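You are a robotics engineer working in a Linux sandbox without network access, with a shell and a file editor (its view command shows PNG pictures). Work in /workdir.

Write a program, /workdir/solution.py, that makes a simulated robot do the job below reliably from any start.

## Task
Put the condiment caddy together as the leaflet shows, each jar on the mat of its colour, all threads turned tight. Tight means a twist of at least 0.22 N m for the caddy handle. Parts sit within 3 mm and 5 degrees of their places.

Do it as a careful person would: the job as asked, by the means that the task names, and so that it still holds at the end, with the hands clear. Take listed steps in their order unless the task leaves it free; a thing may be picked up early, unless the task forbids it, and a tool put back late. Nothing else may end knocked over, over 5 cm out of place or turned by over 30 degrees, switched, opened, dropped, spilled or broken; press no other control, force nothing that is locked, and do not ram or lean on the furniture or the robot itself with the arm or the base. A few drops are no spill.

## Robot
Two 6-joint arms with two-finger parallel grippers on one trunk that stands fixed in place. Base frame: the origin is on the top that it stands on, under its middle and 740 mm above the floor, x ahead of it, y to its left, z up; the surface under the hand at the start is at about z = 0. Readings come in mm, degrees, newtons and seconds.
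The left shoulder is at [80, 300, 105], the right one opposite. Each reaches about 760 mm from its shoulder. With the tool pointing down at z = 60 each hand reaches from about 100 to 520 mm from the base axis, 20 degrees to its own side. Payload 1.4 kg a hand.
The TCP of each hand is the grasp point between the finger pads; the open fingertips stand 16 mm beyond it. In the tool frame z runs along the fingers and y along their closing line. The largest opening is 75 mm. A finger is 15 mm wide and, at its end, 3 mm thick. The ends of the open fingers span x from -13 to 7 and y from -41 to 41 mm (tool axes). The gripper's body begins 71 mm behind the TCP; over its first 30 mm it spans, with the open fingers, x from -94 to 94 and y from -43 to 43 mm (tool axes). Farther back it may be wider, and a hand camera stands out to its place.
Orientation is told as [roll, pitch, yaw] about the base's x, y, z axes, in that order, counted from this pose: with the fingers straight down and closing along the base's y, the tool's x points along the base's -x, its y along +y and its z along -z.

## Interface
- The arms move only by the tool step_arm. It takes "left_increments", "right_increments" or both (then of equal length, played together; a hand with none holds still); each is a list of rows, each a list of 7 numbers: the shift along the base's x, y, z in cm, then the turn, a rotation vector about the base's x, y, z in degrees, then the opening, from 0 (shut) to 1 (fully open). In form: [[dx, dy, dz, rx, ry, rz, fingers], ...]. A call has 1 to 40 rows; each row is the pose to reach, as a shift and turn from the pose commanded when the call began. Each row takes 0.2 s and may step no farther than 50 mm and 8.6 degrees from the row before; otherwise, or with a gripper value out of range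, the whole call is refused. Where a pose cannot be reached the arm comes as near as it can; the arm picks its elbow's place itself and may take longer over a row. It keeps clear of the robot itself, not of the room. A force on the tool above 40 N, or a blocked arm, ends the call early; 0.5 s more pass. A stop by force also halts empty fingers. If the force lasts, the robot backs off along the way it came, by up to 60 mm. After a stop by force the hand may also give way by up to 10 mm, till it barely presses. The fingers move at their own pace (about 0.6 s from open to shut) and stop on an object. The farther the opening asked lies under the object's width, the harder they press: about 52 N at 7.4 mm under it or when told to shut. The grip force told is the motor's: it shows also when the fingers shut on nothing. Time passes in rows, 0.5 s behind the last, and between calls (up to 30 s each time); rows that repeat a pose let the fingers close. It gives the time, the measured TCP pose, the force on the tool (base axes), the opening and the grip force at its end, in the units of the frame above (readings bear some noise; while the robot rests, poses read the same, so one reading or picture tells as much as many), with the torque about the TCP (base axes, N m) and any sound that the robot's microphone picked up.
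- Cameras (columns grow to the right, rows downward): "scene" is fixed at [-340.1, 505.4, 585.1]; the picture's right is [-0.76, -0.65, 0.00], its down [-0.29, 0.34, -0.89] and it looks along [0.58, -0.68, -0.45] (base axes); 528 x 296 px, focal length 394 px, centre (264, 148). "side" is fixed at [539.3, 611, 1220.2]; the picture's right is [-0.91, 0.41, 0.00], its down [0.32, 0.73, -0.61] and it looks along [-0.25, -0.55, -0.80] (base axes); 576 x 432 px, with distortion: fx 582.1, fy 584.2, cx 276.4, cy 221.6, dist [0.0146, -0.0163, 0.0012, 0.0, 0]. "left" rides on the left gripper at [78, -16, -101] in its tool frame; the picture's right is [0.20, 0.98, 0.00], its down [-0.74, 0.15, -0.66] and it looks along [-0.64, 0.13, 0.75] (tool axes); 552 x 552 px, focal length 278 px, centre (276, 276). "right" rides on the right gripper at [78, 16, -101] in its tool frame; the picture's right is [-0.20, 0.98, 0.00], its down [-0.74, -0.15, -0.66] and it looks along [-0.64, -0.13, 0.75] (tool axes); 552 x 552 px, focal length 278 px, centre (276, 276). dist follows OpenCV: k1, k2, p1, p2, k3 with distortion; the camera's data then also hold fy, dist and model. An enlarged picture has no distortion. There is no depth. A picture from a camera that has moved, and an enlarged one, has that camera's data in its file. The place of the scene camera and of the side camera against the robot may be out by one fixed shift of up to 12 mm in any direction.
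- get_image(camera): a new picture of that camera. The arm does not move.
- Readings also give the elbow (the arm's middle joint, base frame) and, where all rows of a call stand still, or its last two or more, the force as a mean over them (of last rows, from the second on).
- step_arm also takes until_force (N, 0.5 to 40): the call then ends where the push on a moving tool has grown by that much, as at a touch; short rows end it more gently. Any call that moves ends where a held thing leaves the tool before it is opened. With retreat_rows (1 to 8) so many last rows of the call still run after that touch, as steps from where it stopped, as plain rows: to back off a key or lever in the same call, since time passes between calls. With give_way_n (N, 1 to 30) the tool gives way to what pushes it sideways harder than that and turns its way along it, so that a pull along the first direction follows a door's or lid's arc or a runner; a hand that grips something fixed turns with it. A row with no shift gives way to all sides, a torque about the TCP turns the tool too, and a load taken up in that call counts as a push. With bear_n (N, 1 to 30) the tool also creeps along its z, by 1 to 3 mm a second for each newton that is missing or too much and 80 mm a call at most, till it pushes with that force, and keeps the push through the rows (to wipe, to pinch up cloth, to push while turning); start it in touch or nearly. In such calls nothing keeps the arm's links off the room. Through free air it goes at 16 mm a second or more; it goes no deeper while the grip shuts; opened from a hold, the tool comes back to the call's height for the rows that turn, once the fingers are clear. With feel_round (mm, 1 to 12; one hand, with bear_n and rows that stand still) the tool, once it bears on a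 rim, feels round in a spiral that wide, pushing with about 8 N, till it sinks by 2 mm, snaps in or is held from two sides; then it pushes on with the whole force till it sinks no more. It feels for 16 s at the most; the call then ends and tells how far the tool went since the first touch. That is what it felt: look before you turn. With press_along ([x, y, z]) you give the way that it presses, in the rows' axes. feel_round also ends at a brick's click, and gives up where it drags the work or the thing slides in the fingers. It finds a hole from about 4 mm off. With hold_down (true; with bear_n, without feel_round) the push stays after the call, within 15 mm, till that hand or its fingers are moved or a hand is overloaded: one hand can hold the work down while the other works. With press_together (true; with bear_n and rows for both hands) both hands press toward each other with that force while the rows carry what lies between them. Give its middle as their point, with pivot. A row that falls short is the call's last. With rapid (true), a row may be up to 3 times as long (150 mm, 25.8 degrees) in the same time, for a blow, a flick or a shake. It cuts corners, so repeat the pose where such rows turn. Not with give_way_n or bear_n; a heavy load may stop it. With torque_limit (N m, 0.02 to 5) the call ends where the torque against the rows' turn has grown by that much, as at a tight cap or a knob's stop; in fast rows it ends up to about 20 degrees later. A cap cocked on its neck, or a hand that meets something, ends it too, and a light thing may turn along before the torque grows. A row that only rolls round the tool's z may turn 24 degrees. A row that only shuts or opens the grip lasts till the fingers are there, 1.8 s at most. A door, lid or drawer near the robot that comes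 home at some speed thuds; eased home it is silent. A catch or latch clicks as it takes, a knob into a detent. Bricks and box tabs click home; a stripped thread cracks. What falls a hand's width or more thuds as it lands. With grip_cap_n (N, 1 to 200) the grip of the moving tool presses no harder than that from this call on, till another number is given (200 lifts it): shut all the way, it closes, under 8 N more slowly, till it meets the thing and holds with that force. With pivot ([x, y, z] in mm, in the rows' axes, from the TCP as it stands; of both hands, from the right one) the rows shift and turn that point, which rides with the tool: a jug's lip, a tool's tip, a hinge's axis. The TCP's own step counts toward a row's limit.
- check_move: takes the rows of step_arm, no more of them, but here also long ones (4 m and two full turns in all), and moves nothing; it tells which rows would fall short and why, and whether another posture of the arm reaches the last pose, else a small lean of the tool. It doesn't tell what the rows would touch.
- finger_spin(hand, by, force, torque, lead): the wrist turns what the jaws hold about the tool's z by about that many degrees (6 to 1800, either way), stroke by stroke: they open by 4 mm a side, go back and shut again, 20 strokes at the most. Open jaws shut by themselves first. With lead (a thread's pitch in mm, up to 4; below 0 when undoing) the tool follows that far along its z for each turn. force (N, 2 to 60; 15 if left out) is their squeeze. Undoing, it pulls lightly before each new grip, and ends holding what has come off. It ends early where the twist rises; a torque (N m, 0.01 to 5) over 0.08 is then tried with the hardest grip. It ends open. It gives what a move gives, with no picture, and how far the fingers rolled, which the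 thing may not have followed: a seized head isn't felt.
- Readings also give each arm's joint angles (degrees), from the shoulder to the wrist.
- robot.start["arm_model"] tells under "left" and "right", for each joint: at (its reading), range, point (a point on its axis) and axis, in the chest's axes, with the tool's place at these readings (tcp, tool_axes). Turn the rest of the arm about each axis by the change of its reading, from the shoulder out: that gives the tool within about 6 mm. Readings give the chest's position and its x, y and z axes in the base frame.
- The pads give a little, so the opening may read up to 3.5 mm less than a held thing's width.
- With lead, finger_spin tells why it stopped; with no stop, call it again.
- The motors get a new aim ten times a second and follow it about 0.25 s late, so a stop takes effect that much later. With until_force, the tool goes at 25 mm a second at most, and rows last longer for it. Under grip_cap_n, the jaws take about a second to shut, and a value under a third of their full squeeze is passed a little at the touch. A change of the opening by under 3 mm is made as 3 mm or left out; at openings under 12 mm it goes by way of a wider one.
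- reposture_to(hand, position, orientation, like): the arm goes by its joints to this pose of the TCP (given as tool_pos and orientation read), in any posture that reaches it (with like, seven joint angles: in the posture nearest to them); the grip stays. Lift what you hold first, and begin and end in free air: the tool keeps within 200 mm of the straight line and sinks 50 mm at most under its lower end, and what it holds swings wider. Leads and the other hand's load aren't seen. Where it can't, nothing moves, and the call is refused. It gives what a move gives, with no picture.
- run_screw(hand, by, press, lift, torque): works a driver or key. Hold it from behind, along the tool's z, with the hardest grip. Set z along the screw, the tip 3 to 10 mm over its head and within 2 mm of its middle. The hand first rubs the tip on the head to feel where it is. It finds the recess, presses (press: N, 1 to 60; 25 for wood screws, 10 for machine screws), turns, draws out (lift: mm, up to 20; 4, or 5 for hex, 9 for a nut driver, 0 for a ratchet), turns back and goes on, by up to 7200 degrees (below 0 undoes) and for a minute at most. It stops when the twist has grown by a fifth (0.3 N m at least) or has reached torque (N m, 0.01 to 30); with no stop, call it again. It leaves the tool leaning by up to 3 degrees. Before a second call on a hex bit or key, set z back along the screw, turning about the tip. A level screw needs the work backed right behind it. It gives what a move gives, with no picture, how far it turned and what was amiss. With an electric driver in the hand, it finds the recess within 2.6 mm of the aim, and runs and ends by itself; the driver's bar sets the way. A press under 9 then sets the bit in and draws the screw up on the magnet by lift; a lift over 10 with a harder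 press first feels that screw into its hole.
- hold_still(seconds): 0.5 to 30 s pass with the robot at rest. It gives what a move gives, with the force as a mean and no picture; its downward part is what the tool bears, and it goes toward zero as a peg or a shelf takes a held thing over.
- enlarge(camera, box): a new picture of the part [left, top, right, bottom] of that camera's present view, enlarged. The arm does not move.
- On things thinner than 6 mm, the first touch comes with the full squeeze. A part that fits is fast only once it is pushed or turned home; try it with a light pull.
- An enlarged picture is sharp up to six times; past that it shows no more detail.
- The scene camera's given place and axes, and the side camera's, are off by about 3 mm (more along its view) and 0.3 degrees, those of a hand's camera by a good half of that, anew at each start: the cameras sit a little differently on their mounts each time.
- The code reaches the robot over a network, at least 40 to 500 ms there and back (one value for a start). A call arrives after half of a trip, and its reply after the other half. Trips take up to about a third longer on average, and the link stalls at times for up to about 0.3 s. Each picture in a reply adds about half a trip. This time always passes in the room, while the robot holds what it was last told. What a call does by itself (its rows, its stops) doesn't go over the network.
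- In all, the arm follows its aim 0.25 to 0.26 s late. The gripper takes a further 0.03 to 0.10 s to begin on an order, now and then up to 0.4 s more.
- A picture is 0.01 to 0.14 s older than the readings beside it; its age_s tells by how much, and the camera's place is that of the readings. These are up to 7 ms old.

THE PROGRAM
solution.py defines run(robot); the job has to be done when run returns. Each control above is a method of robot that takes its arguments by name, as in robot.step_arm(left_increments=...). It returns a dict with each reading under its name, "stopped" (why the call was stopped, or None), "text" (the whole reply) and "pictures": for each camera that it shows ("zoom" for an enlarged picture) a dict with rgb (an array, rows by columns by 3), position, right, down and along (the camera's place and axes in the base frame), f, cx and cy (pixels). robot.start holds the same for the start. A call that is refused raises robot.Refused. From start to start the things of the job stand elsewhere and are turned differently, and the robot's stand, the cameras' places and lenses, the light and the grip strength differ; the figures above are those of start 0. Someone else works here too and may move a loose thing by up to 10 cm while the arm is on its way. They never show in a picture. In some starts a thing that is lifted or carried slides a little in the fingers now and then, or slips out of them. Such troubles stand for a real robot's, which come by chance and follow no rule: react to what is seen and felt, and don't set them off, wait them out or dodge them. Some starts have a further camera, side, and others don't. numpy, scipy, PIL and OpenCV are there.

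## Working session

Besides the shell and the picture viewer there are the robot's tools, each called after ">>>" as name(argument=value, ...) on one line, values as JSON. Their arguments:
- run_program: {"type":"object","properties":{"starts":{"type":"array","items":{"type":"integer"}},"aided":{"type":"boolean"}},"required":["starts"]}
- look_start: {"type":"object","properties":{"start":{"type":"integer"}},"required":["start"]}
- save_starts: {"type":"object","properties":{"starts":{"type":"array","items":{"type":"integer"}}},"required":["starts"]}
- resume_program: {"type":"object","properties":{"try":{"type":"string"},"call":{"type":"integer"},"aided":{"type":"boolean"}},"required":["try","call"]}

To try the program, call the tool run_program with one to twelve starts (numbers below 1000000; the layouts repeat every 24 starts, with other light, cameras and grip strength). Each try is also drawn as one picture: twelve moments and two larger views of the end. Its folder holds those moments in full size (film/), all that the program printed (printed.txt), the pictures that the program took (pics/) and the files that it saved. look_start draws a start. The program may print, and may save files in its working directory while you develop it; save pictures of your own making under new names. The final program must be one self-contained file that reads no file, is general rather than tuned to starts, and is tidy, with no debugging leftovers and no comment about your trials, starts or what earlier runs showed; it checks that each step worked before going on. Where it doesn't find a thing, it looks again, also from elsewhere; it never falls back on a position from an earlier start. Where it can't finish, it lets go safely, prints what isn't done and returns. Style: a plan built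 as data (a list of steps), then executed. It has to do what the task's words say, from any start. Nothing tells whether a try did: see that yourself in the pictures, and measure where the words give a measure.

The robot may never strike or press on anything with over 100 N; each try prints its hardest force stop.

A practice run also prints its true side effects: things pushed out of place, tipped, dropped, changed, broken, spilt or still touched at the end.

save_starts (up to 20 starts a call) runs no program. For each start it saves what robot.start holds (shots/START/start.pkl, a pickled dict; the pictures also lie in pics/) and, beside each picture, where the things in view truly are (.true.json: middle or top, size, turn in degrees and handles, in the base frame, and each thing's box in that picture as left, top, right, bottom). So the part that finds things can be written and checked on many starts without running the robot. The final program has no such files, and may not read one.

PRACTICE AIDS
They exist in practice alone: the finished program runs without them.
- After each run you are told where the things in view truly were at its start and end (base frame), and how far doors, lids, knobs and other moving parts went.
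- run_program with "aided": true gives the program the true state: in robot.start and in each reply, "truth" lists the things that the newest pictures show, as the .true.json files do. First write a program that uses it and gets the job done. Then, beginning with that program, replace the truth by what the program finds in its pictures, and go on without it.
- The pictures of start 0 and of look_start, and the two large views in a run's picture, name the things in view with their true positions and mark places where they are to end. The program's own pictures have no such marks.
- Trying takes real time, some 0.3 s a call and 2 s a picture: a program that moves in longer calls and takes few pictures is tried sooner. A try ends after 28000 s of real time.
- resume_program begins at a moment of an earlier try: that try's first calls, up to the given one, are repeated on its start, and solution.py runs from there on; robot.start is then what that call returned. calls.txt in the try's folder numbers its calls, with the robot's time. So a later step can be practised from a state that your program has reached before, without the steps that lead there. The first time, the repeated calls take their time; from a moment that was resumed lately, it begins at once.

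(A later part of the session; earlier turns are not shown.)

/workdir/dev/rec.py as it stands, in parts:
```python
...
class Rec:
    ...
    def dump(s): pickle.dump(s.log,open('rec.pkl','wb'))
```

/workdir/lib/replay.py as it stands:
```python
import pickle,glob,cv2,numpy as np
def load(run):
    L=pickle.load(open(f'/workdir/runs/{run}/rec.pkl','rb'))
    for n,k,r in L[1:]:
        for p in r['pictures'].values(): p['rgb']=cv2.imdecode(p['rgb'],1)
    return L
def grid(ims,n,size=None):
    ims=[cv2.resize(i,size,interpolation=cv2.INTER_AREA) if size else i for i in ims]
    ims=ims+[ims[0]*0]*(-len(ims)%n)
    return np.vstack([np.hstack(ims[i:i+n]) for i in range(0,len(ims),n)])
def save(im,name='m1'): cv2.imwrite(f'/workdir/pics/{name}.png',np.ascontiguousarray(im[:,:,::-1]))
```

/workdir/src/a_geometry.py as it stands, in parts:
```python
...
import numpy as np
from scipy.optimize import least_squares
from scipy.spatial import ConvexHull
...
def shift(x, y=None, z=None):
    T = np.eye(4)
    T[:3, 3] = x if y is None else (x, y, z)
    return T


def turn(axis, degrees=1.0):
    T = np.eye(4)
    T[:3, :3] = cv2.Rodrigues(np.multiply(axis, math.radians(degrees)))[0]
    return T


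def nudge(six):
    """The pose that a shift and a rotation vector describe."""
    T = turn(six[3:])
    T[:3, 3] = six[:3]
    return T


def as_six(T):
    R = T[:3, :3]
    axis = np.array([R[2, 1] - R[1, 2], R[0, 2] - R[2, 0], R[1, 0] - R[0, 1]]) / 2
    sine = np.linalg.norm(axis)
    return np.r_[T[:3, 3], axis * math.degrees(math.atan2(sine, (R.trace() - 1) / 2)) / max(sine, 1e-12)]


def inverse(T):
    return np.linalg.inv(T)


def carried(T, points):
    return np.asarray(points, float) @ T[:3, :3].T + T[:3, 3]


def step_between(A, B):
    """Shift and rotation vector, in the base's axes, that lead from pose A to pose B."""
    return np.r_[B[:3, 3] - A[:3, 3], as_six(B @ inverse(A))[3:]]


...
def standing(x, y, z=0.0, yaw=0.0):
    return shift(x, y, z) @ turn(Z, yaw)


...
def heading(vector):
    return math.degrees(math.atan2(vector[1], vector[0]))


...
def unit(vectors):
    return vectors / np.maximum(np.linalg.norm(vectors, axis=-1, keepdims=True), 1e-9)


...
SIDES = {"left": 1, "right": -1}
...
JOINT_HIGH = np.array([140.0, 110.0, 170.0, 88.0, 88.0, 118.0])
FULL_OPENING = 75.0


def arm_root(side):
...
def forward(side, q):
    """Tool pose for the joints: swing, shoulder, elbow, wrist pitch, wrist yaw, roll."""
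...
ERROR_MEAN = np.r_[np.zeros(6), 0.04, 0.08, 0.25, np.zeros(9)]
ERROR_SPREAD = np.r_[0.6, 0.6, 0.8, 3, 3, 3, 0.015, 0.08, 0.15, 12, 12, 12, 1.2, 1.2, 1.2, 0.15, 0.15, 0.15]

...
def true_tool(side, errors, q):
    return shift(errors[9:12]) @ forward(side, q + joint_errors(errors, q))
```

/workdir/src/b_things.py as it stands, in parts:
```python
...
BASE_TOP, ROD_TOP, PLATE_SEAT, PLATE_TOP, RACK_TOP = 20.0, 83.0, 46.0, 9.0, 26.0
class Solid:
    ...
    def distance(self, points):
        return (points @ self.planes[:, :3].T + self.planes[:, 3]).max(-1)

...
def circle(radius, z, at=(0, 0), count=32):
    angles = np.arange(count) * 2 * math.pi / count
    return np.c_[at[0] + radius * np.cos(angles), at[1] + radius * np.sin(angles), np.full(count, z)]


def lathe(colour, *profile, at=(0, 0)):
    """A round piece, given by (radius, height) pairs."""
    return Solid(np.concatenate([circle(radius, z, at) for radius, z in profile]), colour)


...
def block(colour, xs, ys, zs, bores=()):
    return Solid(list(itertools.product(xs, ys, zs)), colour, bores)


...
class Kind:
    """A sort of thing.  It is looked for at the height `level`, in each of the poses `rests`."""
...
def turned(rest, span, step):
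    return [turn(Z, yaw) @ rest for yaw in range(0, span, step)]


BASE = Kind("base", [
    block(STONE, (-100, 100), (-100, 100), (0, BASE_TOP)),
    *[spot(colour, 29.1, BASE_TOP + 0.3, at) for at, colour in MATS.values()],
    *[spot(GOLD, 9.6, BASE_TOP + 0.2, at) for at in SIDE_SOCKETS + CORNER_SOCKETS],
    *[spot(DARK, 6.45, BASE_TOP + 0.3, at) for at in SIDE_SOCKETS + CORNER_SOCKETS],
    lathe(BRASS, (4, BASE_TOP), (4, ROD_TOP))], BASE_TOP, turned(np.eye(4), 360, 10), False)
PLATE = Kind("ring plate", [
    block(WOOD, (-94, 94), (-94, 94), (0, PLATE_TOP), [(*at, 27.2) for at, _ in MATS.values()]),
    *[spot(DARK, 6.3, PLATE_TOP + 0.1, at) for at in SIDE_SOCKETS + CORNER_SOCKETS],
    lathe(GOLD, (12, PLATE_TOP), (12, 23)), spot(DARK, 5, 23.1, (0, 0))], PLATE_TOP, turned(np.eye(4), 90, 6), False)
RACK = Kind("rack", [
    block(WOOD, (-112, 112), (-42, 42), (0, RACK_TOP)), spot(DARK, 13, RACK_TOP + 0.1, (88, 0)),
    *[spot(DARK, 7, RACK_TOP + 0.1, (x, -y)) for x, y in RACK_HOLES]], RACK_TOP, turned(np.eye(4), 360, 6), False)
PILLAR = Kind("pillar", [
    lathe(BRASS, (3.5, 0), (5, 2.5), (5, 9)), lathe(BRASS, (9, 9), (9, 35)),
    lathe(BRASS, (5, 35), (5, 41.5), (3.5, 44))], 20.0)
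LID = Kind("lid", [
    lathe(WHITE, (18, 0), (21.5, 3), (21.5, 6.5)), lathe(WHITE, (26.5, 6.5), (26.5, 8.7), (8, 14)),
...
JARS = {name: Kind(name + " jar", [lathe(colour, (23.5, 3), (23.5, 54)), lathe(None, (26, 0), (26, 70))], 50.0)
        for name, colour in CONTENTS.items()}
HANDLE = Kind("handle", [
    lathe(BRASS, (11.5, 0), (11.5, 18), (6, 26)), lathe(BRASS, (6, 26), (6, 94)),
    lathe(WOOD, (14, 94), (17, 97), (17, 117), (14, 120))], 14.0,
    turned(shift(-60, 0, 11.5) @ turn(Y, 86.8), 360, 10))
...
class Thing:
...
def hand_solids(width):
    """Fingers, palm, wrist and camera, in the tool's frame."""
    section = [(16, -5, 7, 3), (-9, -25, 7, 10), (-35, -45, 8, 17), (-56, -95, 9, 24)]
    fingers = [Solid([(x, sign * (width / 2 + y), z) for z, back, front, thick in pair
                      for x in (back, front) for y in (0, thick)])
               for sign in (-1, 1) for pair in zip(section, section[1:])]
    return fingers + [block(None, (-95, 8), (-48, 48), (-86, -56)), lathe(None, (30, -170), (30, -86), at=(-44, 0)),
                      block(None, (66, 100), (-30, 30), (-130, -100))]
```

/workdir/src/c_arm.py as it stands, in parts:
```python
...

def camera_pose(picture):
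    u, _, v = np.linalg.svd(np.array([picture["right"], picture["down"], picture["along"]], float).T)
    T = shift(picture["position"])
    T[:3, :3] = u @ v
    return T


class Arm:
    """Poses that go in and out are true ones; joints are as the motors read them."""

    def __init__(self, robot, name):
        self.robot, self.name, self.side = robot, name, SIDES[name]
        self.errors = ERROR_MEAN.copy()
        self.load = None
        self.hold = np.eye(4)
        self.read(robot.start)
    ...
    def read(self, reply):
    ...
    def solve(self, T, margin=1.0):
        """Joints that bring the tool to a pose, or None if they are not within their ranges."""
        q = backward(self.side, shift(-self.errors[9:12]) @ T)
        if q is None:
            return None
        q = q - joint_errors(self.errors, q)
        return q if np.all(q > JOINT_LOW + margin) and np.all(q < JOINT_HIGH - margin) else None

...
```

```bash
cd /workdir && git init -q 2>/dev/null; mv src/c_arm.py src/d_arm.py; cat > src/c_vision.py <<'E'


# ---------------------------------------------------------------- pictures

def tone(rgb):
    """Brightness (played down) and two colour ratios, which shadows leave alone."""
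    red, green, blue = np.moveaxis(np.log(np.asarray(rgb, np.float32) + 10), -1, 0)
    return np.stack([0.25 * green, 1.5 * (red - green), green - blue], -1)


def sample(image, pixels):
    """An image's values at a table of (column, row) places."""
    return cv2.remap(image, (pixels - 0.5).astype(np.float32), None, cv2.INTER_LINEAR, borderMode=cv2.BORDER_REPLICATE)


def trace(pieces, eye, rays):
    """For each ray the number of the first piece that it meets (-1: none), and how far off that is."""
    first, depth = np.full(len(rays), -1), np.full(len(rays), np.inf)
    for number, (pose, solid) in enumerate(pieces):
        met = solid.hit((eye - pose[:3, 3]) @ pose[:3, :3], rays @ pose[:3, :3])
        first[met < depth] = number
        depth = np.minimum(depth, met)
    return first, depth


@dataclass
class Outline:
    """Points on a thing's edges (in its frame), their outward directions in a picture and the change of tone there."""
    points: np.ndarray
    normals: np.ndarray
    contrast: np.ndarray
    share: float


class View:
    """A hand camera's picture, with the posture that it was taken in."""

    def __init__(self, arm, picture):
        self.arm, self.q = arm, arm.q
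        axes, _, mirror = np.linalg.svd(np.array([picture["right"], picture["down"], picture["along"]], float).T)
        given = shift(picture["position"])
        given[:3, :3] = axes @ mirror
        self.mount = inverse(arm.reading) @ given
        self.focal, self.centre = picture["f"], np.array([picture["cx"], picture["cy"]])
        self.rgb = cv2.GaussianBlur(picture["rgb"].astype(np.float32), (0, 0), 0.6)
        self.tone = tone(cv2.GaussianBlur(self.rgb, (0, 0), 0.7))
        self.clear = np.zeros(self.rgb.shape[:2], np.float32)
        self.clear[4:-4, 4:-4] = 1
        self.camera = self.mount
        for solid in hand_solids(round(arm.width))[:-1]:
            hull = cv2.convexHull(self.pixels(solid.corners).astype(np.int32))
            cv2.fillConvexPoly(self.clear, hull, 0)
            cv2.polylines(self.clear, [hull], True, 0, 9)
        self.camera = self.camera_with(arm.errors)

    def camera_with(self, errors):
        return true_tool(self.arm.side, errors, self.q) @ self.mount @ nudge(errors[12:])

    def local(self, points):
        return (points - self.camera[:3, 3]) @ self.camera[:3, :3]

    def pixels(self, points):
        local = self.local(points)
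        return self.centre + self.focal * local[..., :2] / np.maximum(local[..., 2:], 20)

    def rays(self, pixels):
        return unit(np.c_[(pixels - self.centre) / self.focal, np.ones(len(pixels))]) @ self.camera[:3, :3].T

    def shows(self, points):
        return (sample(self.clear, self.pixels(points)[None])[0] > 0.9) & (self.local(points)[:, 2] > 20)

    def outline(self, thing, others=(), spacing=3.0):
        """The edges of a thing that this picture should show."""
        pieces = [piece for each in (thing, *others) for piece in each.pieces() if piece[1].colour]
        points, normals, owners = [], [], []
        for number, solid in enumerate(solid for solid in thing.kind.solids if solid.colour):
            flat = self.pixels(carried(thing.pose, solid.corners)).astype(np.float32)
            loops = [(solid.corners[cv2.convexHull(flat, returnPoints=False)[:, 0]], 1)]
            loops += [(circle(radius, z, at), -1) for *at, radius in solid.bores for z in solid.corners[[0, -1], 2]]
            for loop, outward in loops:
                loop = np.r_[loop, loop[:1]]
                flat = self.pixels(carried(thing.pose, loop))
                runs = np.diff(flat, axis=0)
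                way = np.r_[0, np.cumsum(np.linalg.norm(runs, axis=1) + 1e-6)]
                count = int(np.clip(way[-1] / spacing, 8, 100))
                marks = (np.arange(count) + 0.5) * way[-1] / count
                outward *= np.sign(cv2.contourArea(flat.astype(np.float32), True))
                points.append(np.array([np.interp(marks, way, column) for column in loop.T]).T)
                normals.append(unit(runs[np.searchsorted(way, marks) - 1])[:, ::-1] * (outward, -outward))
                owners += [number] * count
        points, normals = np.concatenate(points), np.concatenate(normals)
        places = carried(thing.pose, points)
        pixels, eye = self.pixels(places), self.camera[:3, 3]
        inner, _ = trace(pieces, eye, self.rays(pixels - 0.7 * normals))
        outer, depth = trace(pieces, eye, self.rays(pixels + 1.5 * normals))
        tones = tone([solid.colour for _, solid in pieces] + [TABLE])
        contrast = tones[inner] - tones[outer]
        kept = ((inner == owners) & (depth > np.linalg.norm(places - eye, axis=1) - 5)
                & (np.linalg.norm(contrast, axis=1) > 0.12))
        shown = kept & self.shows(places)
        return Outline(points[shown], normals[shown], contrast[shown], shown.sum() / max(kept.sum(), 1))

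    def response(self, outline, pixels):
        """How well the change of tone at these places (..., point, 2) agrees with an outline's, from 0 to 1."""
        change = sample(self.tone, pixels - 1.5 * outline.normals) - sample(self.tone, pixels + 1.5 * outline.normals)
        along = (change * unit(outline.contrast)).sum(-1)
        return along / (np.abs(along) + 0.35 * np.linalg.norm(outline.contrast, axis=1))

    def edges(self, outline, pose, reach):
        """The edge nearest each point of an outline: where it is, and how clearly it shows."""
        pixels = self.pixels(carried(pose, outline.points))
        offsets = np.arange(-reach, reach + 0.1, 0.5)
        response = self.response(outline, pixels + offsets[:, None, None] * outline.normals)
        best = np.argmax(response * (1 - 0.25 * (offsets[:, None] / reach) ** 2), axis=0)
        pixels = pixels + offsets[best, None] * outline.normals
        offsets = np.arange(-2, 2.1, 0.5)
        profile = sample(self.rgb, pixels + offsets[:, None, None] * outline.normals)
        slope = np.maximum((np.diff(profile, axis=0) * unit(profile[-1] - profile[0])).sum(-1), 1e-3) ** 2
        pixels = pixels + ((offsets[1:] - 0.25) @ slope / slope.sum(0))[:, None] * outline.normals
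        return pixels, np.clip((response.max(0) - 0.2) / 0.3, 0, 1)


# ---------------------------------------------------------------- fitting a thing to pictures

ON_TABLE = np.array([20, 20, 1.0, 0.3, 0.3, 10])
ANYHOW = np.array([40, 40, 40, 6, 6, 10])
EDGE_ERROR = 1.5


@dataclass
class Fit:
    pose: np.ndarray
    quality: float
    information: np.ndarray


def fit(views, thing, others=(), spread=ON_TABLE, reaches=(5, 3, 2), frame=None, start=None):
    """Move a thing's model onto its edges.  It may differ by about `spread` from its pose, in the axes of `frame`."""
    frame = shift(thing.pose[:3, 3]) if frame is None else frame
    pose = thing.pose if start is None else start
    prior = np.diag(1.0 / np.square(spread))
    for reach in reaches:
        found = []
        for view in views:
            outline = view.outline(Thing(thing.kind, pose), others)
            if len(outline.points) >= 8:
                found.append((view, outline, *view.edges(outline, pose, reach)))
        if not found:
            return Fit(thing.pose, 0.0, prior)
        clearness = np.concatenate([each[3] for each in found])
        for scale in np.array([1, 0.7, 0.5, 0.4]) * reach:
            misses, slopes = map(np.concatenate, zip(*(edge_misses(*each[:3], pose, frame) for each in found)))
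            weights = clearness / (1 + (misses / scale) ** 2) ** 2 / EDGE_ERROR ** 2
            information = slopes.T @ (slopes * weights[:, None]) + prior
            moved = as_six(inverse(frame) @ pose @ inverse(thing.pose) @ frame)
            step = np.linalg.solve(information, slopes.T @ (weights * misses) - prior @ moved)
            pose = frame @ nudge(moved + step) @ inverse(frame) @ thing.pose
    return Fit(pose, float(np.mean(clearness * (np.abs(misses) < 1.3))), information)


def edge_misses(view, outline, edges, pose, frame):
    """How far (px) the edges lie outside the outline, and how the outline follows a shift and turn in a frame."""
    places = carried(pose, outline.points)
    local = view.local(places)
    outward = np.c_[outline.normals, -(outline.normals * local[:, :2]).sum(1) / local[:, 2]]
    outward = view.focal * outward / local[:, 2:] @ view.camera[:3, :3].T @ frame[:3, :3]
    levers = carried(inverse(frame), places)
    return (((edges - view.pixels(places)) * outline.normals).sum(1),
            np.c_[outward, np.radians(np.cross(levers, outward))])


def scan(views, thing, others, span, step=1.5):
    """The pose, within a level shift of `span`, at which a thing's outline agrees best with the pictures."""
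    ticks = np.arange(-span, span + 0.1, step)
    shifts = np.array([(x, y, 0) for x in ticks for y in ticks])
    score = -1e-3 * np.linalg.norm(shifts, axis=1)
    for view in views:
        outline = view.outline(thing, others, 4.0)
        if len(outline.points):
            score += view.response(outline, view.pixels(carried(thing.pose, outline.points) + shifts[:, None])).mean(1)
    return shift(shifts[score.argmax()]) @ thing.pose


# ---------------------------------------------------------------- searching the table

TABLE_AREA = np.array([[-20.0, -860.0], [700.0, 860.0]])


def plan_view(views, level, cell):
    """The tones that the pictures show on a level plane over the table; NaN where none of them does."""
    xs, ys = (np.arange(low, high, cell) for low, high in TABLE_AREA.T)
    places = np.stack(np.meshgrid(xs, ys, [level], indexing="ij"), -1)[:, :, 0]
    layers = []
    for view in views:
        pixels = view.pixels(places)
        steep = unit(view.camera[:3, 3] - places)[..., 2] > 0.55
        shown = (sample(view.clear, pixels) > 0.9) & steep & (view.local(places)[..., 2] > 20)
        layers.append(np.where(shown[..., None], sample(view.tone, pixels), np.nan))
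    layers = np.sort(layers, axis=0)
    count = np.isfinite(layers).sum(0, keepdims=True)
    return (np.take_along_axis(layers, (count - 1) // 2, 0) + np.take_along_axis(layers, count // 2, 0))[0] / 2


@functools.lru_cache(None)
def stencils(kind, cell):
    """For each resting pose of a kind: where its colours, and the table around it, lie as seen from above."""
    size = max(np.linalg.norm(carried(kind.rests[0], solid.corners)[:, :2], axis=1).max() for solid in kind.solids)
    ticks = np.arange(-(size // cell) - 5, size // cell + 6) * cell
    rays = unit(np.array([(x, y, -2e4) for x in ticks for y in ticks]))
    result = []
    for rest in kind.rests:
        pieces = [(rest, solid) for solid in kind.solids if solid.colour]
        first = trace(pieces, 2e4 * Z, rays)[0].reshape(len(ticks), -1)
        masks = {TABLE: cv2.dilate(np.float32(first >= 0), np.ones((9, 9))) * (first < 0)}
        for number, (_, solid) in enumerate(pieces):
            masks[solid.colour] = masks.get(solid.colour, 0) + np.float32(first == number)
        masks = {colour: mask / math.sqrt(mask.sum()) for colour, mask in masks.items() if mask.sum() >= 6}
        total = sum(mask.sum() for mask in masks.values())
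        result.append({colour: mask / total for colour, mask in masks.items()})
    return result


def sightings(plan, kind, cell, count):
    """The likeliest poses of a kind of thing in a plan view, best first, each with its likeness."""
    likeness = {}
    for colour in stencils(kind, cell)[0]:
        scale = max(np.linalg.norm(tone(colour) - tone(TABLE)), 0.25)
        misfit = np.square((plan - tone(colour)) / scale).sum(-1)
        likeness[colour] = np.nan_to_num(np.clip(1 - misfit, 0, 1) * (0.6 if colour == TABLE else 1), nan=0.2)
    scores = np.array([sum(cv2.filter2D(likeness[colour], -1, mask, borderType=cv2.BORDER_CONSTANT)
                           for colour, mask in masks.items() if colour in likeness) for masks in stencils(kind, cell)])
    best, found = scores.max(0), []
    for _ in range(count):
        row, column = np.unravel_index(best.argmax(), best.shape)
        x, y = TABLE_AREA[0] + cell * np.array([row, column])
        found.append((best[row, column], shift(x, y, 0) @ kind.rests[scores[:, row, column].argmax()]))
        cv2.circle(best, (int(column), int(row)), int(24 / cell), 0, -1)
    return found
E
python3 - <<'E'
s=open('/workdir/src/d_arm.py').read()
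a=s.index('def camera_pose'); b=s.index('class Arm')
s=s[:a]+s[b:]
open('/workdir/src/d_arm.py','w').write(s)
E
cat > lib/dv.py <<'E'
import sys,pickle,json,time; sys.path.insert(0,'/workdir/lib')
import glob
from replay import *
import types
S=types.ModuleType('S'); sys.modules['S']=S
exec(compile(''.join(open(f).read() for f in sorted(glob.glob('/workdir/src/*.py'))),'/tmp/all.py','exec'),S.__dict__)
open('/tmp/all.py','w').write(''.join(open(f).read() for f in sorted(glob.glob('/workdir/src/*.py'))))
globals().update({k:v for k,v in S.__dict__.items() if not k.startswith('__')})
np.set_printoptions(precision=1,suppress=True,linewidth=170)
class Fake:
    def __init__(s,start): s.start=start
def views_of(run):
    L=load(run); r=Fake(L[0][2]); arms={n:Arm(r,n) for n in SIDES}; V=[]
    for n,k,rep in L[1:]:
        if 'left_tool_pos' in rep:
            for a in arms.values(): a.read(rep)
        for c,p in rep['pictures'].items():
            if c in arms: V.append(View(arms[c],p))
    return arms,V,L
def draw(view,items,scale=1,box=None,others=(),mask=False):
    im=np.clip(view.rgb,0,255).astype(np.uint8)
    if mask: im=(im*(0.75+0.25*view.clear[...,None])).astype(np.uint8); im[...,2]=np.where(view.clear<1,np.minimum(im[...,2].astype(int)+40,255),im[...,2])
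    x0,y0,x1,y1=box or (0,0,552,552)
    im=cv2.resize(np.pad(im,((300,300),(300,300),(0,0)))[y0+300:y1+300,x0+300:x1+300],None,fx=scale,fy=scale,interpolation=cv2.INTER_CUBIC)
    for t in items:
        o=view.outline(t,[x for x in list(items)+list(others) if x is not t])
        for p in (view.pixels(carried(t.pose,o.points))-(x0,y0))*scale: cv2.circle(im,(int(p[0]),int(p[1])),1 if scale>2 else 0,(255,0,255) if scale>1 else (0,0,255),-1)
    return im
def crop(view,t,size=200,others=(),margin=1.25):
    px=np.concatenate([view.pixels(carried(t.pose,s.corners)) for s in t.kind.solids]); c=(px.min(0)+px.max(0))/2; h=int(min((px.max(0)-px.min(0)).max()/2*margin+4,290))
    x,y=np.clip(c,0,552).astype(int)
    return cv2.resize(draw(view,[t],size/(2*h),(x-h,y-h,x+h,y+h),others),(size,size))
E
cat > /tmp/v.py <<'E'
import sys; sys.path.insert(0,'lib')
from dv import *
L=pickle.load(open('runs/007_start0/log.pkl','rb'))
ims=[]
for e in L[15:19]:
    a=Arm(Fake(e['r']),e['hand']); v=View(a,e['pic']); v.camera=v.mount
    im=np.clip(v.rgb*1.6,0,255).astype(np.uint8)
    for s in hand_solids(round(a.width))[:-1]:
        cv2.polylines(im,[cv2.convexHull(v.pixels(s.corners).astype(np.int32))],True,(255,0,0),1)
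    ims.append(im[170:]); print(a.width)
save(grid(ims,2))
L=load('011_start0'); print([ (n,list(r.keys())[:5]) for n,k,r in L[3:7]])
E
python3 /tmp/v.py
```

```text
75.0
45.0
23.0
0.0
[('step_arm', ['stopped', 'text', 't', 'left_tool_pos', 'left_orientation']), ('step_arm', ['stopped', 'text', 't', 'left_tool_pos', 'left_orientation']), ('get_image', ['stopped', 'text', 'taken', 'pictures']), ('step_arm', ['stopped', 'text', 't', 'left_tool_pos', 'left_orientation'])]
```

View /workdir/pics/m1.png

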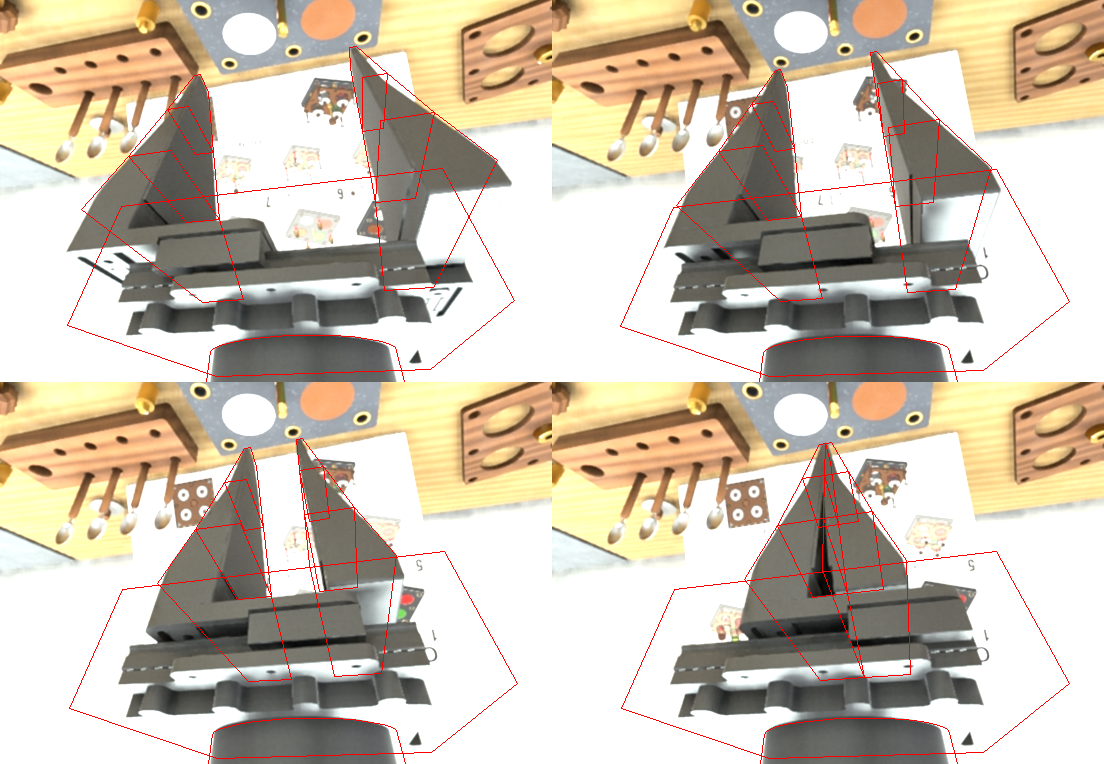

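```bash
cd /workdir && python3 - <<'E'
s=open('src/b_things.py').read()
s=s.replace("(-56, -95, 9, 24)]","(-62, -95, 7, 23)]").replace("block(None, (-95, 8), (-48, 48), (-86, -56)), lathe(None, (30, -170), (30, -86), at=(-44, 0))","block(None, (-92, -2), (-44, 44), (-86, -62)), lathe(None, (30, -170), (30, -86), at=(-44, 0))")
open('src/b_things.py','w').write(s)
E
cat > src/e_survey.py <<'E'


# ---------------------------------------------------------------- calibration

def base_in(view, guess=None):
    """The base as a single picture shows it, or None.  Without a guess the whole picture is searched."""
    if guess is None:
        likeness, guess = sightings(plan_view([view], BASE.level, 6.0), BASE, 6.0, 1)[0]
        if likeness < 0.4:
            return None
    frame = guess @ shift(0, 0, BASE_TOP)
    result = fit([view], Thing(BASE, guess), spread=ANYHOW, reaches=(12, 8, 5, 3, 2), frame=frame)
    shown = view.outline(Thing(BASE, result.pose)).share
    return result if result.quality > 0.6 and shown > 0.45 else None


def calibrate(arms, records):
    """Choose the arms' errors so that all pictures put the base in one place, and return that place.

    A record is a view, the base's top as its camera sees it, and the weights of that measurement.
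    """
    count = len(ERROR_MEAN)

    def errors_of(arm, values):
        return ERROR_MEAN + ERROR_SPREAD * values[count * arms.index(arm):][:count]

    def misses(values):
        top = inverse(standing(*values[-3:-1], BASE_TOP, values[-1]))
        seen = [weights @ as_six(top @ view.camera_with(errors_of(view.arm, values)) @ relative)
                for view, relative, weights in records]
        return np.r_[values[:-3], np.ravel([six / (1 + six @ six / 30) ** 0.25 for six in seen])]

    first = records[0][0].camera @ records[0][1]
    start = np.r_[np.ravel([(arm.errors - ERROR_MEAN) / ERROR_SPREAD for arm in arms]), first[:2, 3], heading(first[:, 0])]
    values = least_squares(misses, start, method="lm", ftol=1e-5).x
    for arm in arms:
        arm.errors = errors_of(arm, values)
    return standing(*values[-3:-1], 0, values[-1])


def base_record(view, result):
    scatter = np.linalg.inv(result.information) / 9 + np.diag([0.4, 0.4, 0.4, 0.1, 0.1, 0.1]) ** 2
    return (view, inverse(view.camera) @ result.pose @ shift(0, 0, BASE_TOP),
            np.linalg.inv(np.linalg.cholesky(scatter)))
E
cat > /tmp/v.py <<'E'
import sys; sys.path.insert(0,'lib')
from dv import *
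for st in (0,3,7,8):
    arms,V,L=views_of(f'011_start{st}'); arms=list(arms.values())
    t=time.time(); recs=[]
    for i,v in enumerate(V):
        lk,g=sightings(plan_view([v], BASE.level, 6.0), BASE, 6.0, 1)[0]
        if lk>0.3:
            r=fit([v], Thing(BASE, g), spread=ANYHOW, reaches=(12, 8, 5, 3, 2), frame=g@shift(0,0,20))
            print(i,'%.2f q%.2f sh%.2f'%(lk,r.quality,v.outline(Thing(BASE,r.pose)).share),as_six(r.pose))
        r=base_in(v)
        if r: recs.append(base_record(v,r))
    print(time.time()-t); t=time.time()
    B=calibrate(arms,recs); print('start',st,as_six(B),time.time()-t)
    for a in arms: print(a.errors)
    print(np.array([as_six(inverse(B@shift(0,0,20))@v.camera_with(v.arm.errors)@r) for v,r,w in recs]).std(0).round(2)*10)
E
python3 /tmp/v.py
```

```text
Still running in the background as job /tmp/bash_jobs.1000/4f3506a0ce8c (pid 1986).
```

```bash
cd /workdir && cat /tmp/bash_jobs.1000/4f3506a0ce8c/stdout | head -30; ps aux | grep v.py | head -3; kill -- -$(cat /tmp/bash_jobs.1000/4f3506a0ce8c/pid); cat > /tmp/v2.py <<'E'
import sys; sys.path.insert(0,'lib')
from dv import *
import faulthandler; faulthandler.dump_traceback_later(25,exit=True)
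arms,V,L=views_of(f'011_start0')
t=time.time(); stencils(BASE,6.0); print(time.time()-t,flush=True)
v=V[11]
t=time.time(); p=plan_view([v], BASE.level, 6.0); print(time.time()-t,flush=True)
t=time.time(); lk,g=sightings(p, BASE, 6.0, 1)[0]; print(lk,time.time()-t,flush=True)
t=time.time(); v.outline(Thing(BASE,g)); print(time.time()-t,flush=True)
t=time.time(); r=fit([v], Thing(BASE, g), spread=ANYHOW, reaches=(12, 8, 5, 3, 2), frame=g@shift(0,0,20)); print(r.quality,time.time()-t,flush=True)
E
timeout 60 python3 /tmp/v2.py
```

```text
agent     2013  0.0  0.0   4320  2648 ?        S    16:18   0:00 grep v.py
0.1879427433013916
0.018317461013793945
0.38046405 6.567092418670654
0.016245603561401367
0.1829005926847458 0.09053468704223633
```

```bash
cd /workdir && python3 - <<'E'
s=open('src/c_vision.py').read()
a=s.index('def sightings')
s=s[:a]+'''def sightings(plan, kind, cell, count):
    """The likeliest poses of a kind of thing in a plan view, best first, each with its likeness."""
    margin = len(stencils(kind, cell)[0][TABLE]) // 2
    size = [fft.next_fast_len(length + margin, True) for length in plan.shape[:2]]
    spectra = {}
    for colour in set().union(*stencils(kind, cell)):
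        misfit = np.square(plan - tone(colour)).sum(-1) / max(np.square(tone(colour) - tone(TABLE)).sum(), 0.06)
        likeness = np.nan_to_num(np.clip(1 - misfit, 0, 1) * (0.6 if colour == TABLE else 1), nan=0.2)
        spectra[colour] = fft.rfft2(likeness, size)
    scores = np.array([fft.irfft2(sum(spectra[colour] * fft.rfft2(mask[::-1, ::-1], size) for colour, mask in masks.items()),
                                  size)[margin:, margin:] for masks in stencils(kind, cell)])
    best, found = scores.max(0), []
    for _ in range(count):
        row, column = np.unravel_index(best.argmax(), best.shape)
        x, y = TABLE_AREA[0] + cell * np.array([row, column])
        found.append((best[row, column], shift(x, y, 0) @ kind.rests[scores[:, row, column].argmax()]))
        cv2.circle(best, (int(column), int(row)), int(24 / cell), 0, -1)
    return found
'''
open('src/c_vision.py','w').write(s)
s=open('src/a_geometry.py').read()
s=s.replace("from scipy.optimize","from scipy import fft\nfrom scipy.optimize")
open('src/a_geometry.py','w').write(s)
E
timeout 60 python3 /tmp/v2.py; timeout 200 python3 -u /tmp/v.py
```

```text
0.186751127243042
0.016529560089111328
0.37998343 0.17732906341552734
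0.014281749725341797
0.1829005926847458 0.0650019645690918
0 0.65 q0.98 sh1.00 [ 318.8 -243.2  -23.2    2.8    1.3    0.9]
1 0.42 q0.99 sh0.41 [ 306.7 -252.1  -18.5    1.7    3.1    1.1]
2 0.39 q0.07 sh0.90 [571.  447.3  13.6  -0.6   0.   -1.7]
3 0.38 q0.05 sh0.94 [482.5 458.2 -10.2   0.1  -0.2  86.5]
4 0.37 q0.01 sh0.98 [415.  722.6 -10.8  -0.4  -0.2  -2.6]
5 0.36 q0.05 sh0.89 [141.2 744.9  32.8  -0.2  -0.6  89.8]
6 0.37 q0.06 sh1.00 [ 265.   478.1   -4.2   -1.7    8.  -178.5]
7 0.41 q0.05 sh0.95 [468.6 477.6   2.    0.2  -0.1  90.2]
8 0.41 q0.17 sh1.00 [ 550.6 -186.5   -7.7   -0.3    3.7    0.6]
9 0.67 q0.95 sh1.00 [ 328.9 -243.8  -19.2    3.1   -0.     1. ]
10 0.38 q0.02 sh0.91 [173.4 379.6   7.7  -2.6   3.9  63.9]
11 0.38 q0.18 sh0.54 [ 571.  -220.3  -37.7    2.5    3.    91.1]
12 0.55 q0.98 sh0.66 [ 318.9 -264.9   -0.8    0.3   -0.1    1.4]
13 0.72 q0.96 sh1.00 [ 317.9 -268.6   -0.9   -0.3   -0.2    1.5]
14 0.41 q0.99 sh0.37 [ 314.1 -270.3   -2.2   -0.4    0.1    1.4]
15 0.45 q0.95 sh0.48 [ 311.2 -268.6   -1.8   -0.3    0.6    1.7]
16 0.45 q0.99 sh0.48 [ 314.4 -268.3   -1.6   -0.1    0.6    1.7]
17 0.69 q0.99 sh0.90 [ 317.5 -266.4   -0.2    0.1    0.3    1.7]
18 0.69 q0.99 sh0.90 [ 318.6 -263.2   -0.1    0.1    0.3    1.7]
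19 0.41 q0.09 sh1.00 [280.3 373.4  26.5  -3.1  16.1 100.2]
8.711971998214722
start 0 [ 321.7 -266.5    0.     0.     0.     0.9] 1.8191840648651123
[ 0.2 -0.2 -0.2 -2.6  0.5  0.2  0.   0.1  0.2 -8.2  0.   1.6 -1.1 -0.1 -0.1 -0.3 -0.1 -0. ]
[-0.4 -0.6 -0.3  1.  -0.   0.4  0.   0.1  0.2  8.2 -0.  -3.6 -0.1  1.1  0.3 -0.1  0.   0. ]
[2.8 1.3 3.7 2.  1.9 1. ]
0 0.39 q0.15 sh0.78 [ 562.4 -130.7  -21.2   -5.2   -3.5  -32.3]
1 0.64 q0.99 sh0.92 [230.8 -15.7   6.2  -5.3  -0.8  77.6]
2 0.54 q0.93 sh0.75 [232.3  10.6  -8.3  -3.2  -3.8  77.6]
3 0.39 q0.07 sh0.97 [569.2 693.2 -13.6  -1.6   2.3  89.7]
4 0.39 q0.05 sh0.93 [411.  696.1   8.6   0.5  -0.5 177.7]
5 0.35 q0.04 sh0.96 [103.8 712.7 -26.1  -0.   -1.2 -91.7]
6 0.40 q0.06 sh1.00 [558.5 669.9  11.2  -0.8   0.   87.8]
8 0.39 q0.11 sh1.00 [583.1 -11.4   5.4   8.8 -16.9 176.1]
9 0.50 q0.99 sh0.73 [209.2 -30.4   9.   -3.7   2.1  77.5]
10 0.41 q0.99 sh0.46 [220.2  25.6   5.5   0.6  -2.   80.9]
11 0.65 q0.99 sh0.92 [227.2  12.2   2.6  -0.2  -2.6  80.6]
12 0.54 q0.92 sh0.67 [225.   -2.1  -5.9  -1.7  -1.6  80.7]
13 0.38 q0.04 sh0.99 [ 423.4 -747.1    2.2   -0.     0.2   -0.6]
14 0.41 q0.06 sh1.00 [ 315.  -776.4   -9.5   -0.1   -0.1    0.9]
15 0.40 q0.06 sh0.94 [ 105.6 -784.1   -5.2    1.     2.3    1.3]
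16 0.40 q0.04 sh0.79 [ 316.5 -740.9    6.     3.1   -1.9    1.8]
17 0.35 q0.14 sh0.70 [ 587.8 -196.9   13.4    3.1   -1.4   93.1]
18 0.39 q0.06 sh0.99 [ 588.9 -123.8  -14.5    1.4   -7.9  179.3]
19 0.56 q0.99 sh0.71 [215.2  20.5   5.3   1.   -1.5  80.8]
7.734973669052124
start 3 [205.5   4.7   0.    0.    0.   79.5] 1.3819632530212402
[-0.  -0.4  0.1  4.6 -0.6 -2.   0.   0.1  0.3  3.9  0.4 -5.6 -0.7  0.1 -0.  -0.1 -0.2 -0.2]
[ 0.1 -0.6  0.   2.4  0.1  1.4  0.   0.1  0.3 -3.9 -0.4 -4.9 -0.4 -0.4 -0.1 -0.   0.1  0.1]
[3.1 3.3 7.3 1.  3.5 1. ]
0 0.60 q0.88 sh1.00 [ 293.7 -253.    23.3   -1.7   -3.9  -84.4]
1 0.40 q0.89 sh0.40 [ 308.9 -236.4   13.     1.2   -3.2  -84.3]
2 0.40 q0.07 sh0.79 [551.6 458.6  36.5  -0.6  -0.2  91.2]
3 0.40 q0.04 sh0.93 [606.9 493.   -0.2   1.    0.1  -0.1]
4 0.38 q0.02 sh0.92 [399.7 632.8  35.    0.1  -0.2  86.4]
5 0.36 q0.05 sh0.89 [149.4 741.9   1.1   0.    0.   90.6]
6 0.39 q0.06 sh0.91 [192.  505.9   9.1   1.8   1.8 178.6]
7 0.41 q0.04 sh1.00 [602.  460.4  -1.7  -1.3   1.1  89.1]
8 0.38 q0.12 sh1.00 [ 592.6 -228.5   -7.     6.5   -2.8  175.1]
9 0.58 q0.83 sh0.99 [ 287.5 -251.5   24.7   -2.3   -3.7  -84.4]
10 0.35 q0.02 sh0.84 [ 234.5  381.4    1.3   -2.6    0.7 -152. ]
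11 0.36 q0.11 sh0.73 [ 583.3 -187.4  -13.9   -6.8    7.6  179.6]
12 0.61 q0.98 sh0.89 [ 293.1 -214.7    1.9    0.4    1.9  -85.8]
13 0.62 q0.98 sh0.84 [ 301.2 -219.5    4.5    0.7    0.8  -85.9]
15 0.42 q0.90 sh0.44 [ 304.8 -232.8   -2.7   -0.5   -0.8  -85.6]
16 0.39 q0.98 sh0.43 [ 304.9 -221.8   -1.7    1.1   -0.4  -85.9]
17 0.52 q0.95 sh0.69 [ 298.7 -215.4   -1.7    1.3    1.   -85.8]
18 0.63 q0.97 sh0.96 [ 289.3 -212.8   -4.5    1.1    2.   -85.8]
19 0.45 q0.93 sh0.54 [ 281.3 -215.8   -8.8    0.2    2.7  -85.8]
8.463413953781128
start 7 [ 284.2 -225.4    0.     0.     0.   -84.8] 1.4692201614379883
[ 0.1  0.1  0.3  3.4  0.1  0.5  0.   0.1  0.3  5.4 -0.2 -1.5  2.2  0.   0.2 -0.   0.  -0.1]
[ 0.1 -0.7 -0.4  1.2  1.  -1.5  0.   0.1  0.2 -5.4  0.2 -3.   0.2  2.8  0.7  0.3  0.1  0.1]
[2.3 1.4 5.6 1.5 3.2 0.4]
0 0.59 q0.97 sh0.80 [ 301.4 -103.2  -10.5    1.3    3.3   -4.5]
1 0.69 q0.99 sh0.99 [ 294.5 -109.9   -0.4   -0.6    3.5   -4.2]
2 0.38 q0.09 sh0.75 [594.2 571.9  10.9   0.6   1.   86.4]
3 0.41 q0.06 sh1.00 [592.3 586.    3.3   0.5   0.1  -2.3]
4 0.39 q0.03 sh0.95 [406.8 604.5  15.5   0.6   1.8 179.5]
5 0.39 q0.04 sh0.94 [102.3 605.7   2.9  -0.4  -0.1  88.4]
6 0.41 q0.05 sh1.00 [236.6 600.4 -40.1  -0.2   0.6  88.1]
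7 0.37 q0.01 sh0.72 [560.3 530.8 -14.9   0.4   0.4  55. ]
8 0.40 q0.12 sh1.00 [552.  -19.7 -14.8   3.7  -3.2 178.4]
9 0.62 q0.94 sh0.88 [304.2 -88.2 -16.6   3.    3.2  -4.2]
10 0.32 q0.07 sh1.00 [ 92.7 192.7   8.    0.4   1.6 169.9]
11 0.41 q1.00 sh0.55 [ 326.4 -104.4    7.2    1.5   -3.2   -3.5]
12 0.71 q0.98 sh0.98 [ 331.6 -124.6   -2.1   -1.4   -3.1   -3.5]
13 0.49 q0.95 sh0.56 [ 323.8 -144.4  -16.6   -3.4   -1.4   -3.4]
14 0.34 q0.03 sh1.00 [ 322.6 -748.6  -10.1    0.3   -0.5    4.8]
15 0.36 q0.87 sh0.35 [ 319.1 -165.3  -36.9   -6.5   -0.4   -3.1]
16 0.36 q0.02 sh1.00 [ 540.5 -754.   -23.9    5.5   10.9 -101.4]
17 0.36 q0.06 sh0.83 [ 579.6 -291.1  -12.     2.2    0.2   29.4]
18 0.51 q0.98 sh0.67 [328.1 -87.6  10.4   3.9  -4.6  -3.4]
19 0.71 q0.99 sh1.00 [307.6 -75.7   7.7   6.2  -1.9  -3.4]
8.187451601028442
start 8 [ 309.7 -110.9    0.     0.     0.    -1.8] 2.212587594985962
[ -0.1  -0.3  -0.4  -2.3  -2.5  -1.9   0.    0.1   0.2 -17.7  -4.1  -2.6   1.4   1.3   0.5  -0.   -0.2  -0.2]
[-0.3 -0.2  0.1  5.  -1.7 -2.   0.   0.1  0.3 17.7  4.1 -5.1 -0.5  1.   0.3  0.4  0.1  0.1]
[ 2.5  2.5 10.4  3.7  2.   1.1]
```

```bash
cd /workdir && python3 - <<'E'
s=open('src/a_geometry.py').read()
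s=s.replace("0.015, 0.08, 0.15, 12, 12, 12,","0.015, 0.08, 0.15, 20, 20, 20,")
s=s.replace("FULL_OPENING = 75.0\n","FULL_OPENING = 75.0\nHOME = np.array([0.0, 25.0, 76.0, 80.0, 0.0, 0.0])\n")
open('src/a_geometry.py','w').write(s)
s=open('src/e_survey.py').read()
s=s.replace("""        return np.r_[values[:-3], np.ravel([six""","""        at_home = [step_between(forward(arm.side, HOME), true_tool(arm.side, errors_of(arm, values), HOME))[:3] / 4
                   for arm in arms]
        return np.r_[values[:-3], np.ravel(at_home), np.ravel([six""")
s=s.replace("likeness < 0.4:","likeness < 0.42:").replace("shown > 0.45","shown > 0.35")
s+='''

# ---------------------------------------------------------------- finding the parts

def best_views(views, thing, others, count):
    """The pictures that show a thing best."""
    corners = carried(thing.pose, np.concatenate([solid.corners[::5] for solid in thing.kind.solids]))
    worth = [view.shows(corners).mean() ** 2 / np.linalg.norm(view.local(corners.mean(0))) for view in views]
    ranked = [views[k] for k in np.argsort(worth)[::-1][:count + 2] if worth[k] > 0]
    return [view for view in ranked if len(view.outline(thing, others).points) >= 12][:count]


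def overlapping(thing, others):
    """Whether a thing would stand where another one is."""
    def inside(a, b):
        points = np.concatenate([(solid.corners * 0.8 + solid.middle * 0.2)[::3] for solid in a.kind.solids]
                                + [[solid.middle for solid in a.kind.solids]])
        points = carried(inverse(b.pose) @ a.pose, points)
        return any(solid.distance(points).min() < -0.5 for solid in b.kind.solids)
    return any(inside(thing, other) or inside(other, thing) for other in others)


def candidates(views, kind, known, count):
    """Places where the pictures may show a kind of thing, each with a mark from 0 to 1."""
    found = []
    for likeness, pose in sightings(plan_view(views, kind.level, 3.0), kind, 3.0, count + 8):
        thing = Thing(kind, pose)
        chosen = best_views(views, thing, known, 4) if likeness > 0.25 and not overlapping(thing, known) else []
        if chosen:
            result = fit(chosen, thing, known, reaches=(6, 4, 3, 2))
            thing = Thing(kind, result.pose)
            alone = [fit([view], thing, known, ON_TABLE / [8, 8, 1, 1, 1, 8], (3, 2)).quality for view in chosen]
            found.append((likeness, result.quality, np.mean(alone), len(chosen), thing))
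    return found
'''
open('src/e_survey.py','w').write(s)
s=open('src/b_things.py').read()
s=s.replace("LID = Kind(",'''FALLEN_PILLAR = Kind("pillar", PILLAR.solids, 10.0, turned(shift(-22, 0, 9) @ turn(Y, 90), 180, 15))
LID = Kind(''')
open('src/b_things.py','w').write(s)
E
cat >> lib/dv.py <<'E'
def truth_of(st):
    out=[]
    for c in ('side','scene','left','right'):
        try: th=json.load(open(f'/workdir/shots/{st}/pics/000_{c}.true.json'))['things']
        except Exception: continue
        for t in th:
            if not any(t['centre']==o['centre'] for o in out): out.append(t)
    return out
def near_truth(tr,t):
    c=carried(t.pose,np.concatenate([s.corners for s in t.kind.solids])); c=(c.min(0)+c.max(0))/2
    o=min(tr,key=lambda o:np.hypot(*(c[:2]-o['centre'][:2]))); d=c[:2]-o['centre'][:2]
    return f"{o['name'][:14]} {d}" if np.hypot(*d)<25 else f'? {c[:2]}'
def calibrated(run):
    arms,V,L=views_of(run); arms=list(arms.values())
    import os
    f=f'/tmp/cal_{run}.pkl'
    if not os.path.exists(f):
        recs=[base_record(v,r) for v in V for r in [base_in(v)] if r]
        B=calibrate(arms,recs); pickle.dump((B,[a.errors for a in arms]),open(f,'wb'))
    B,E=pickle.load(open(f,'rb'))
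    for a,e in zip(arms,E): a.errors=e
    for v in V: v.camera=v.camera_with(v.arm.errors)
    return arms,V,Thing(BASE,B)
E
cat > /tmp/v.py <<'E'
import sys; sys.path.insert(0,'lib')
from dv import *
rows=[]
for st in map(int,sys.argv[1:]):
    arms,V,base=calibrated(f'011_start{st}'); tr=truth_of(st); known=[base]; print('START',st,near_truth(tr,base))
    for kind,n in [(PLATE,1),(RACK,1),(HANDLE,1),(LID,4),*[(j,1) for j in JARS.values()],(PILLAR,4),(FALLEN_PILLAR,0)]:
        t=time.time(); C=candidates(V,kind,known if kind is not FALLEN_PILLAR else known[:-4],n); C.sort(key=lambda c:-c[0]*c[2])
        print(kind.name,'%.1fs'%(time.time()-t))
        for c in C[:n+2]: print('   lk%.2f q%.2f al%.2f n%d'%c[:4],near_truth(tr,c[4]))
        for c in C[:n]: known.append(c[4])
        if n:
            t=C[0][4]
            for v in best_views(V,t,known[:-n],2): rows.append(crop(v,Thing(kind,fit([v],t,known[:-n]).pose),200,known[:-n]))
save(grid(rows,9))
E
timeout 300 python3 -u /tmp/v.py 8 3
```

```text
START 8 caddy base [0.9 1. ]
ring plate 5.4s
   lk0.61 q0.71 al0.77 n4 ring plate [-0.9  1.9]
   lk0.43 q0.28 al0.29 n4 ? [338.5 218.4]
   lk0.44 q0.24 al0.26 n4 ? [395.7 111.3]
rack 4.8s
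   lk0.63 q0.59 al0.64 n4 condiment spoo [-20.9  -6.1]
   lk0.57 q0.30 al0.32 n4 ? [ 378.6 -331.1]
   lk0.54 q0.31 al0.33 n4 condiment spoo [-20.3  -7.4]
handle 4.1s
   lk0.59 q0.74 al0.78 n4 ? [ 555.8 -518.5]
   lk0.43 q0.37 al0.43 n4 ? [ 546.4 -512.4]
   lk0.48 q0.32 al0.37 n4 brass pillar [ 13.1 -19.5]
lid 6.2s
   lk0.66 q0.99 al1.00 n4 jar lid [-4.2 -0.8]
   lk0.64 q0.99 al1.00 n4 jar lid [-4.3 -1. ]
   lk0.66 q0.81 al0.76 n4 jar lid [ 4.6 -0.2]
   lk0.63 q0.79 al0.77 n4 ? [ 202.9 -540. ]
   lk0.53 q0.43 al0.42 n4 sugar jar [-0.  -0.1]
   lk0.47 q0.24 al0.27 n4 sugar jar [-22.5  -1.9]
green jar 4.8s
   lk0.62 q0.52 al0.51 n4 ? [147.1 -98.7]
   lk0.44 q0.29 al0.30 n4 ? [ 163.5 -101. ]
   lk0.42 q0.08 al0.15 n4 ? [ 121.1 -103.2]
brown jar 2.5s
   lk0.58 q0.59 al0.70 n4 fish sauce jar [-7.4  3.9]
   lk0.46 q0.20 al0.42 n4 fish sauce jar [ 1.9 -0.9]
red jar 3.0s
   lk0.61 q0.54 al0.49 n4 chilli flake j [2.6 0. ]
   lk0.39 q0.24 al0.48 n4 chilli flake j [ 7.1 -2. ]
   lk0.40 q0.19 al0.21 n4 chilli flake j [-10.1  -5.1]
white jar 3.6s
   lk0.59 q0.42 al0.82 n4 sugar jar [ 0.4 -0.5]
   lk0.55 q0.70 al0.81 n4 sugar jar [ 0.9 -0.6]
   lk0.57 q0.19 al0.18 n4 ? [ 536.1 -330.5]
pillar 5.3s
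   lk0.62 q0.77 al0.89 n4 brass pillar [2.4 3.1]
   lk0.63 q0.83 al0.85 n4 brass pillar [3.  0.2]
   lk0.52 q0.86 al0.91 n4 brass pillar [2.1 2.8]
   lk0.46 q0.24 al0.28 n4 brass pillar [-2.9 -0.5]
   lk0.45 q0.10 al0.14 n4 ? [  22.6 -212.5]
   lk0.45 q0.08 al0.09 n4 ? [  20.9 -200.7]
pillar 3.0s
   lk0.45 q0.84 al0.91 n4 brass pillar [ 2.9 -0.2]
   lk0.55 q0.33 al0.36 n4 brass pillar [0.5 7.9]
START 3 caddy base [0.6 0.4]
ring plate 4.9s
   lk0.58 q0.60 al0.69 n4 ring plate [-0.4  0.6]
   lk0.42 q0.47 al0.63 n4 ring plate [1.6 4.1]
   lk0.42 q0.18 al0.25 n4 ? [527. 367.]
rack 2.8s
   lk0.54 q0.61 al0.60 n4 condiment spoo [-23.5  -6.7]
   lk0.53 q0.26 al0.28 n4 ? [ 380.7 -285.7]
   lk0.48 q0.28 al0.30 n4 ? [ 380.5 -331.3]
handle 1.3sTraceback (most recent call last):
  File "/tmp/v.py", line 12, in <module>
    t=C[0][4]
      ~^^^
IndexError: list index out of range
```

View /workdir/pics/m1.png

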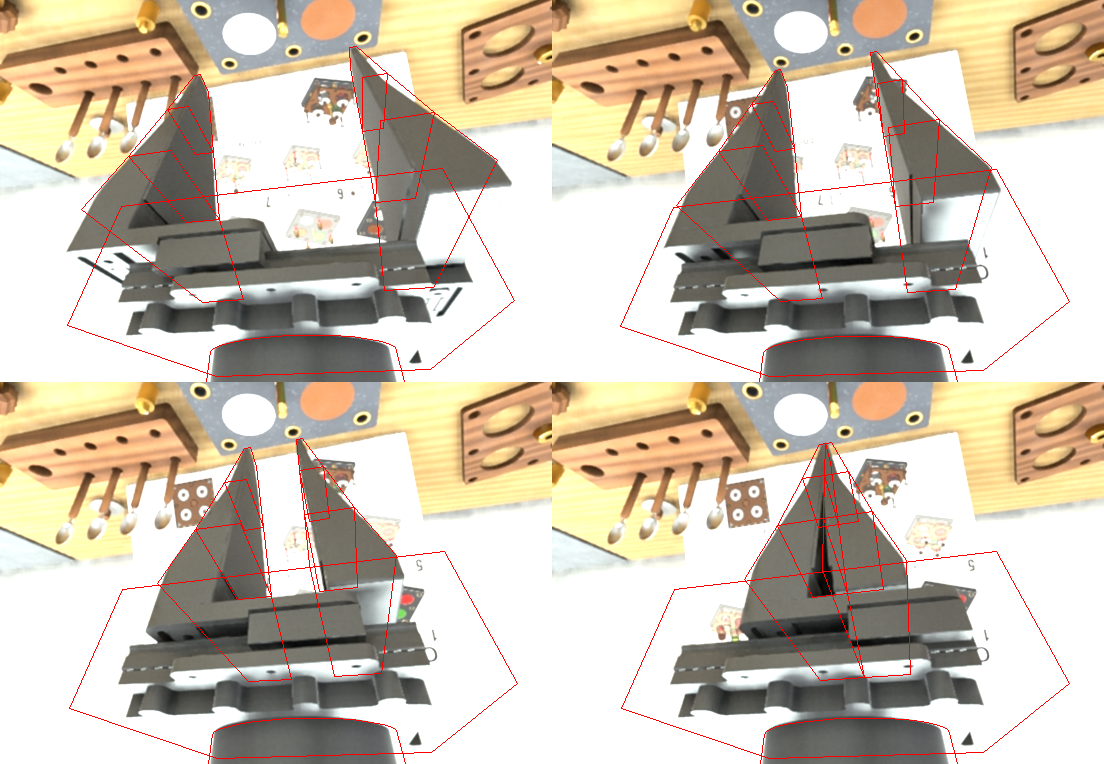

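```bash
cd /workdir && cat > /tmp/v2.py <<'E'
import sys; sys.path.insert(0,'lib')
from dv import *
ims=[]
for st in (0,3,7):
    arms,V,base=calibrated(f'011_start{st}')
    ims+= [V[i].rgb.astype(np.uint8)[:400] for i in (13,16,17)]
save(grid(ims,3))
E
timeout 300 python3 -u /tmp/v2.py
```

```text
(no output)
```

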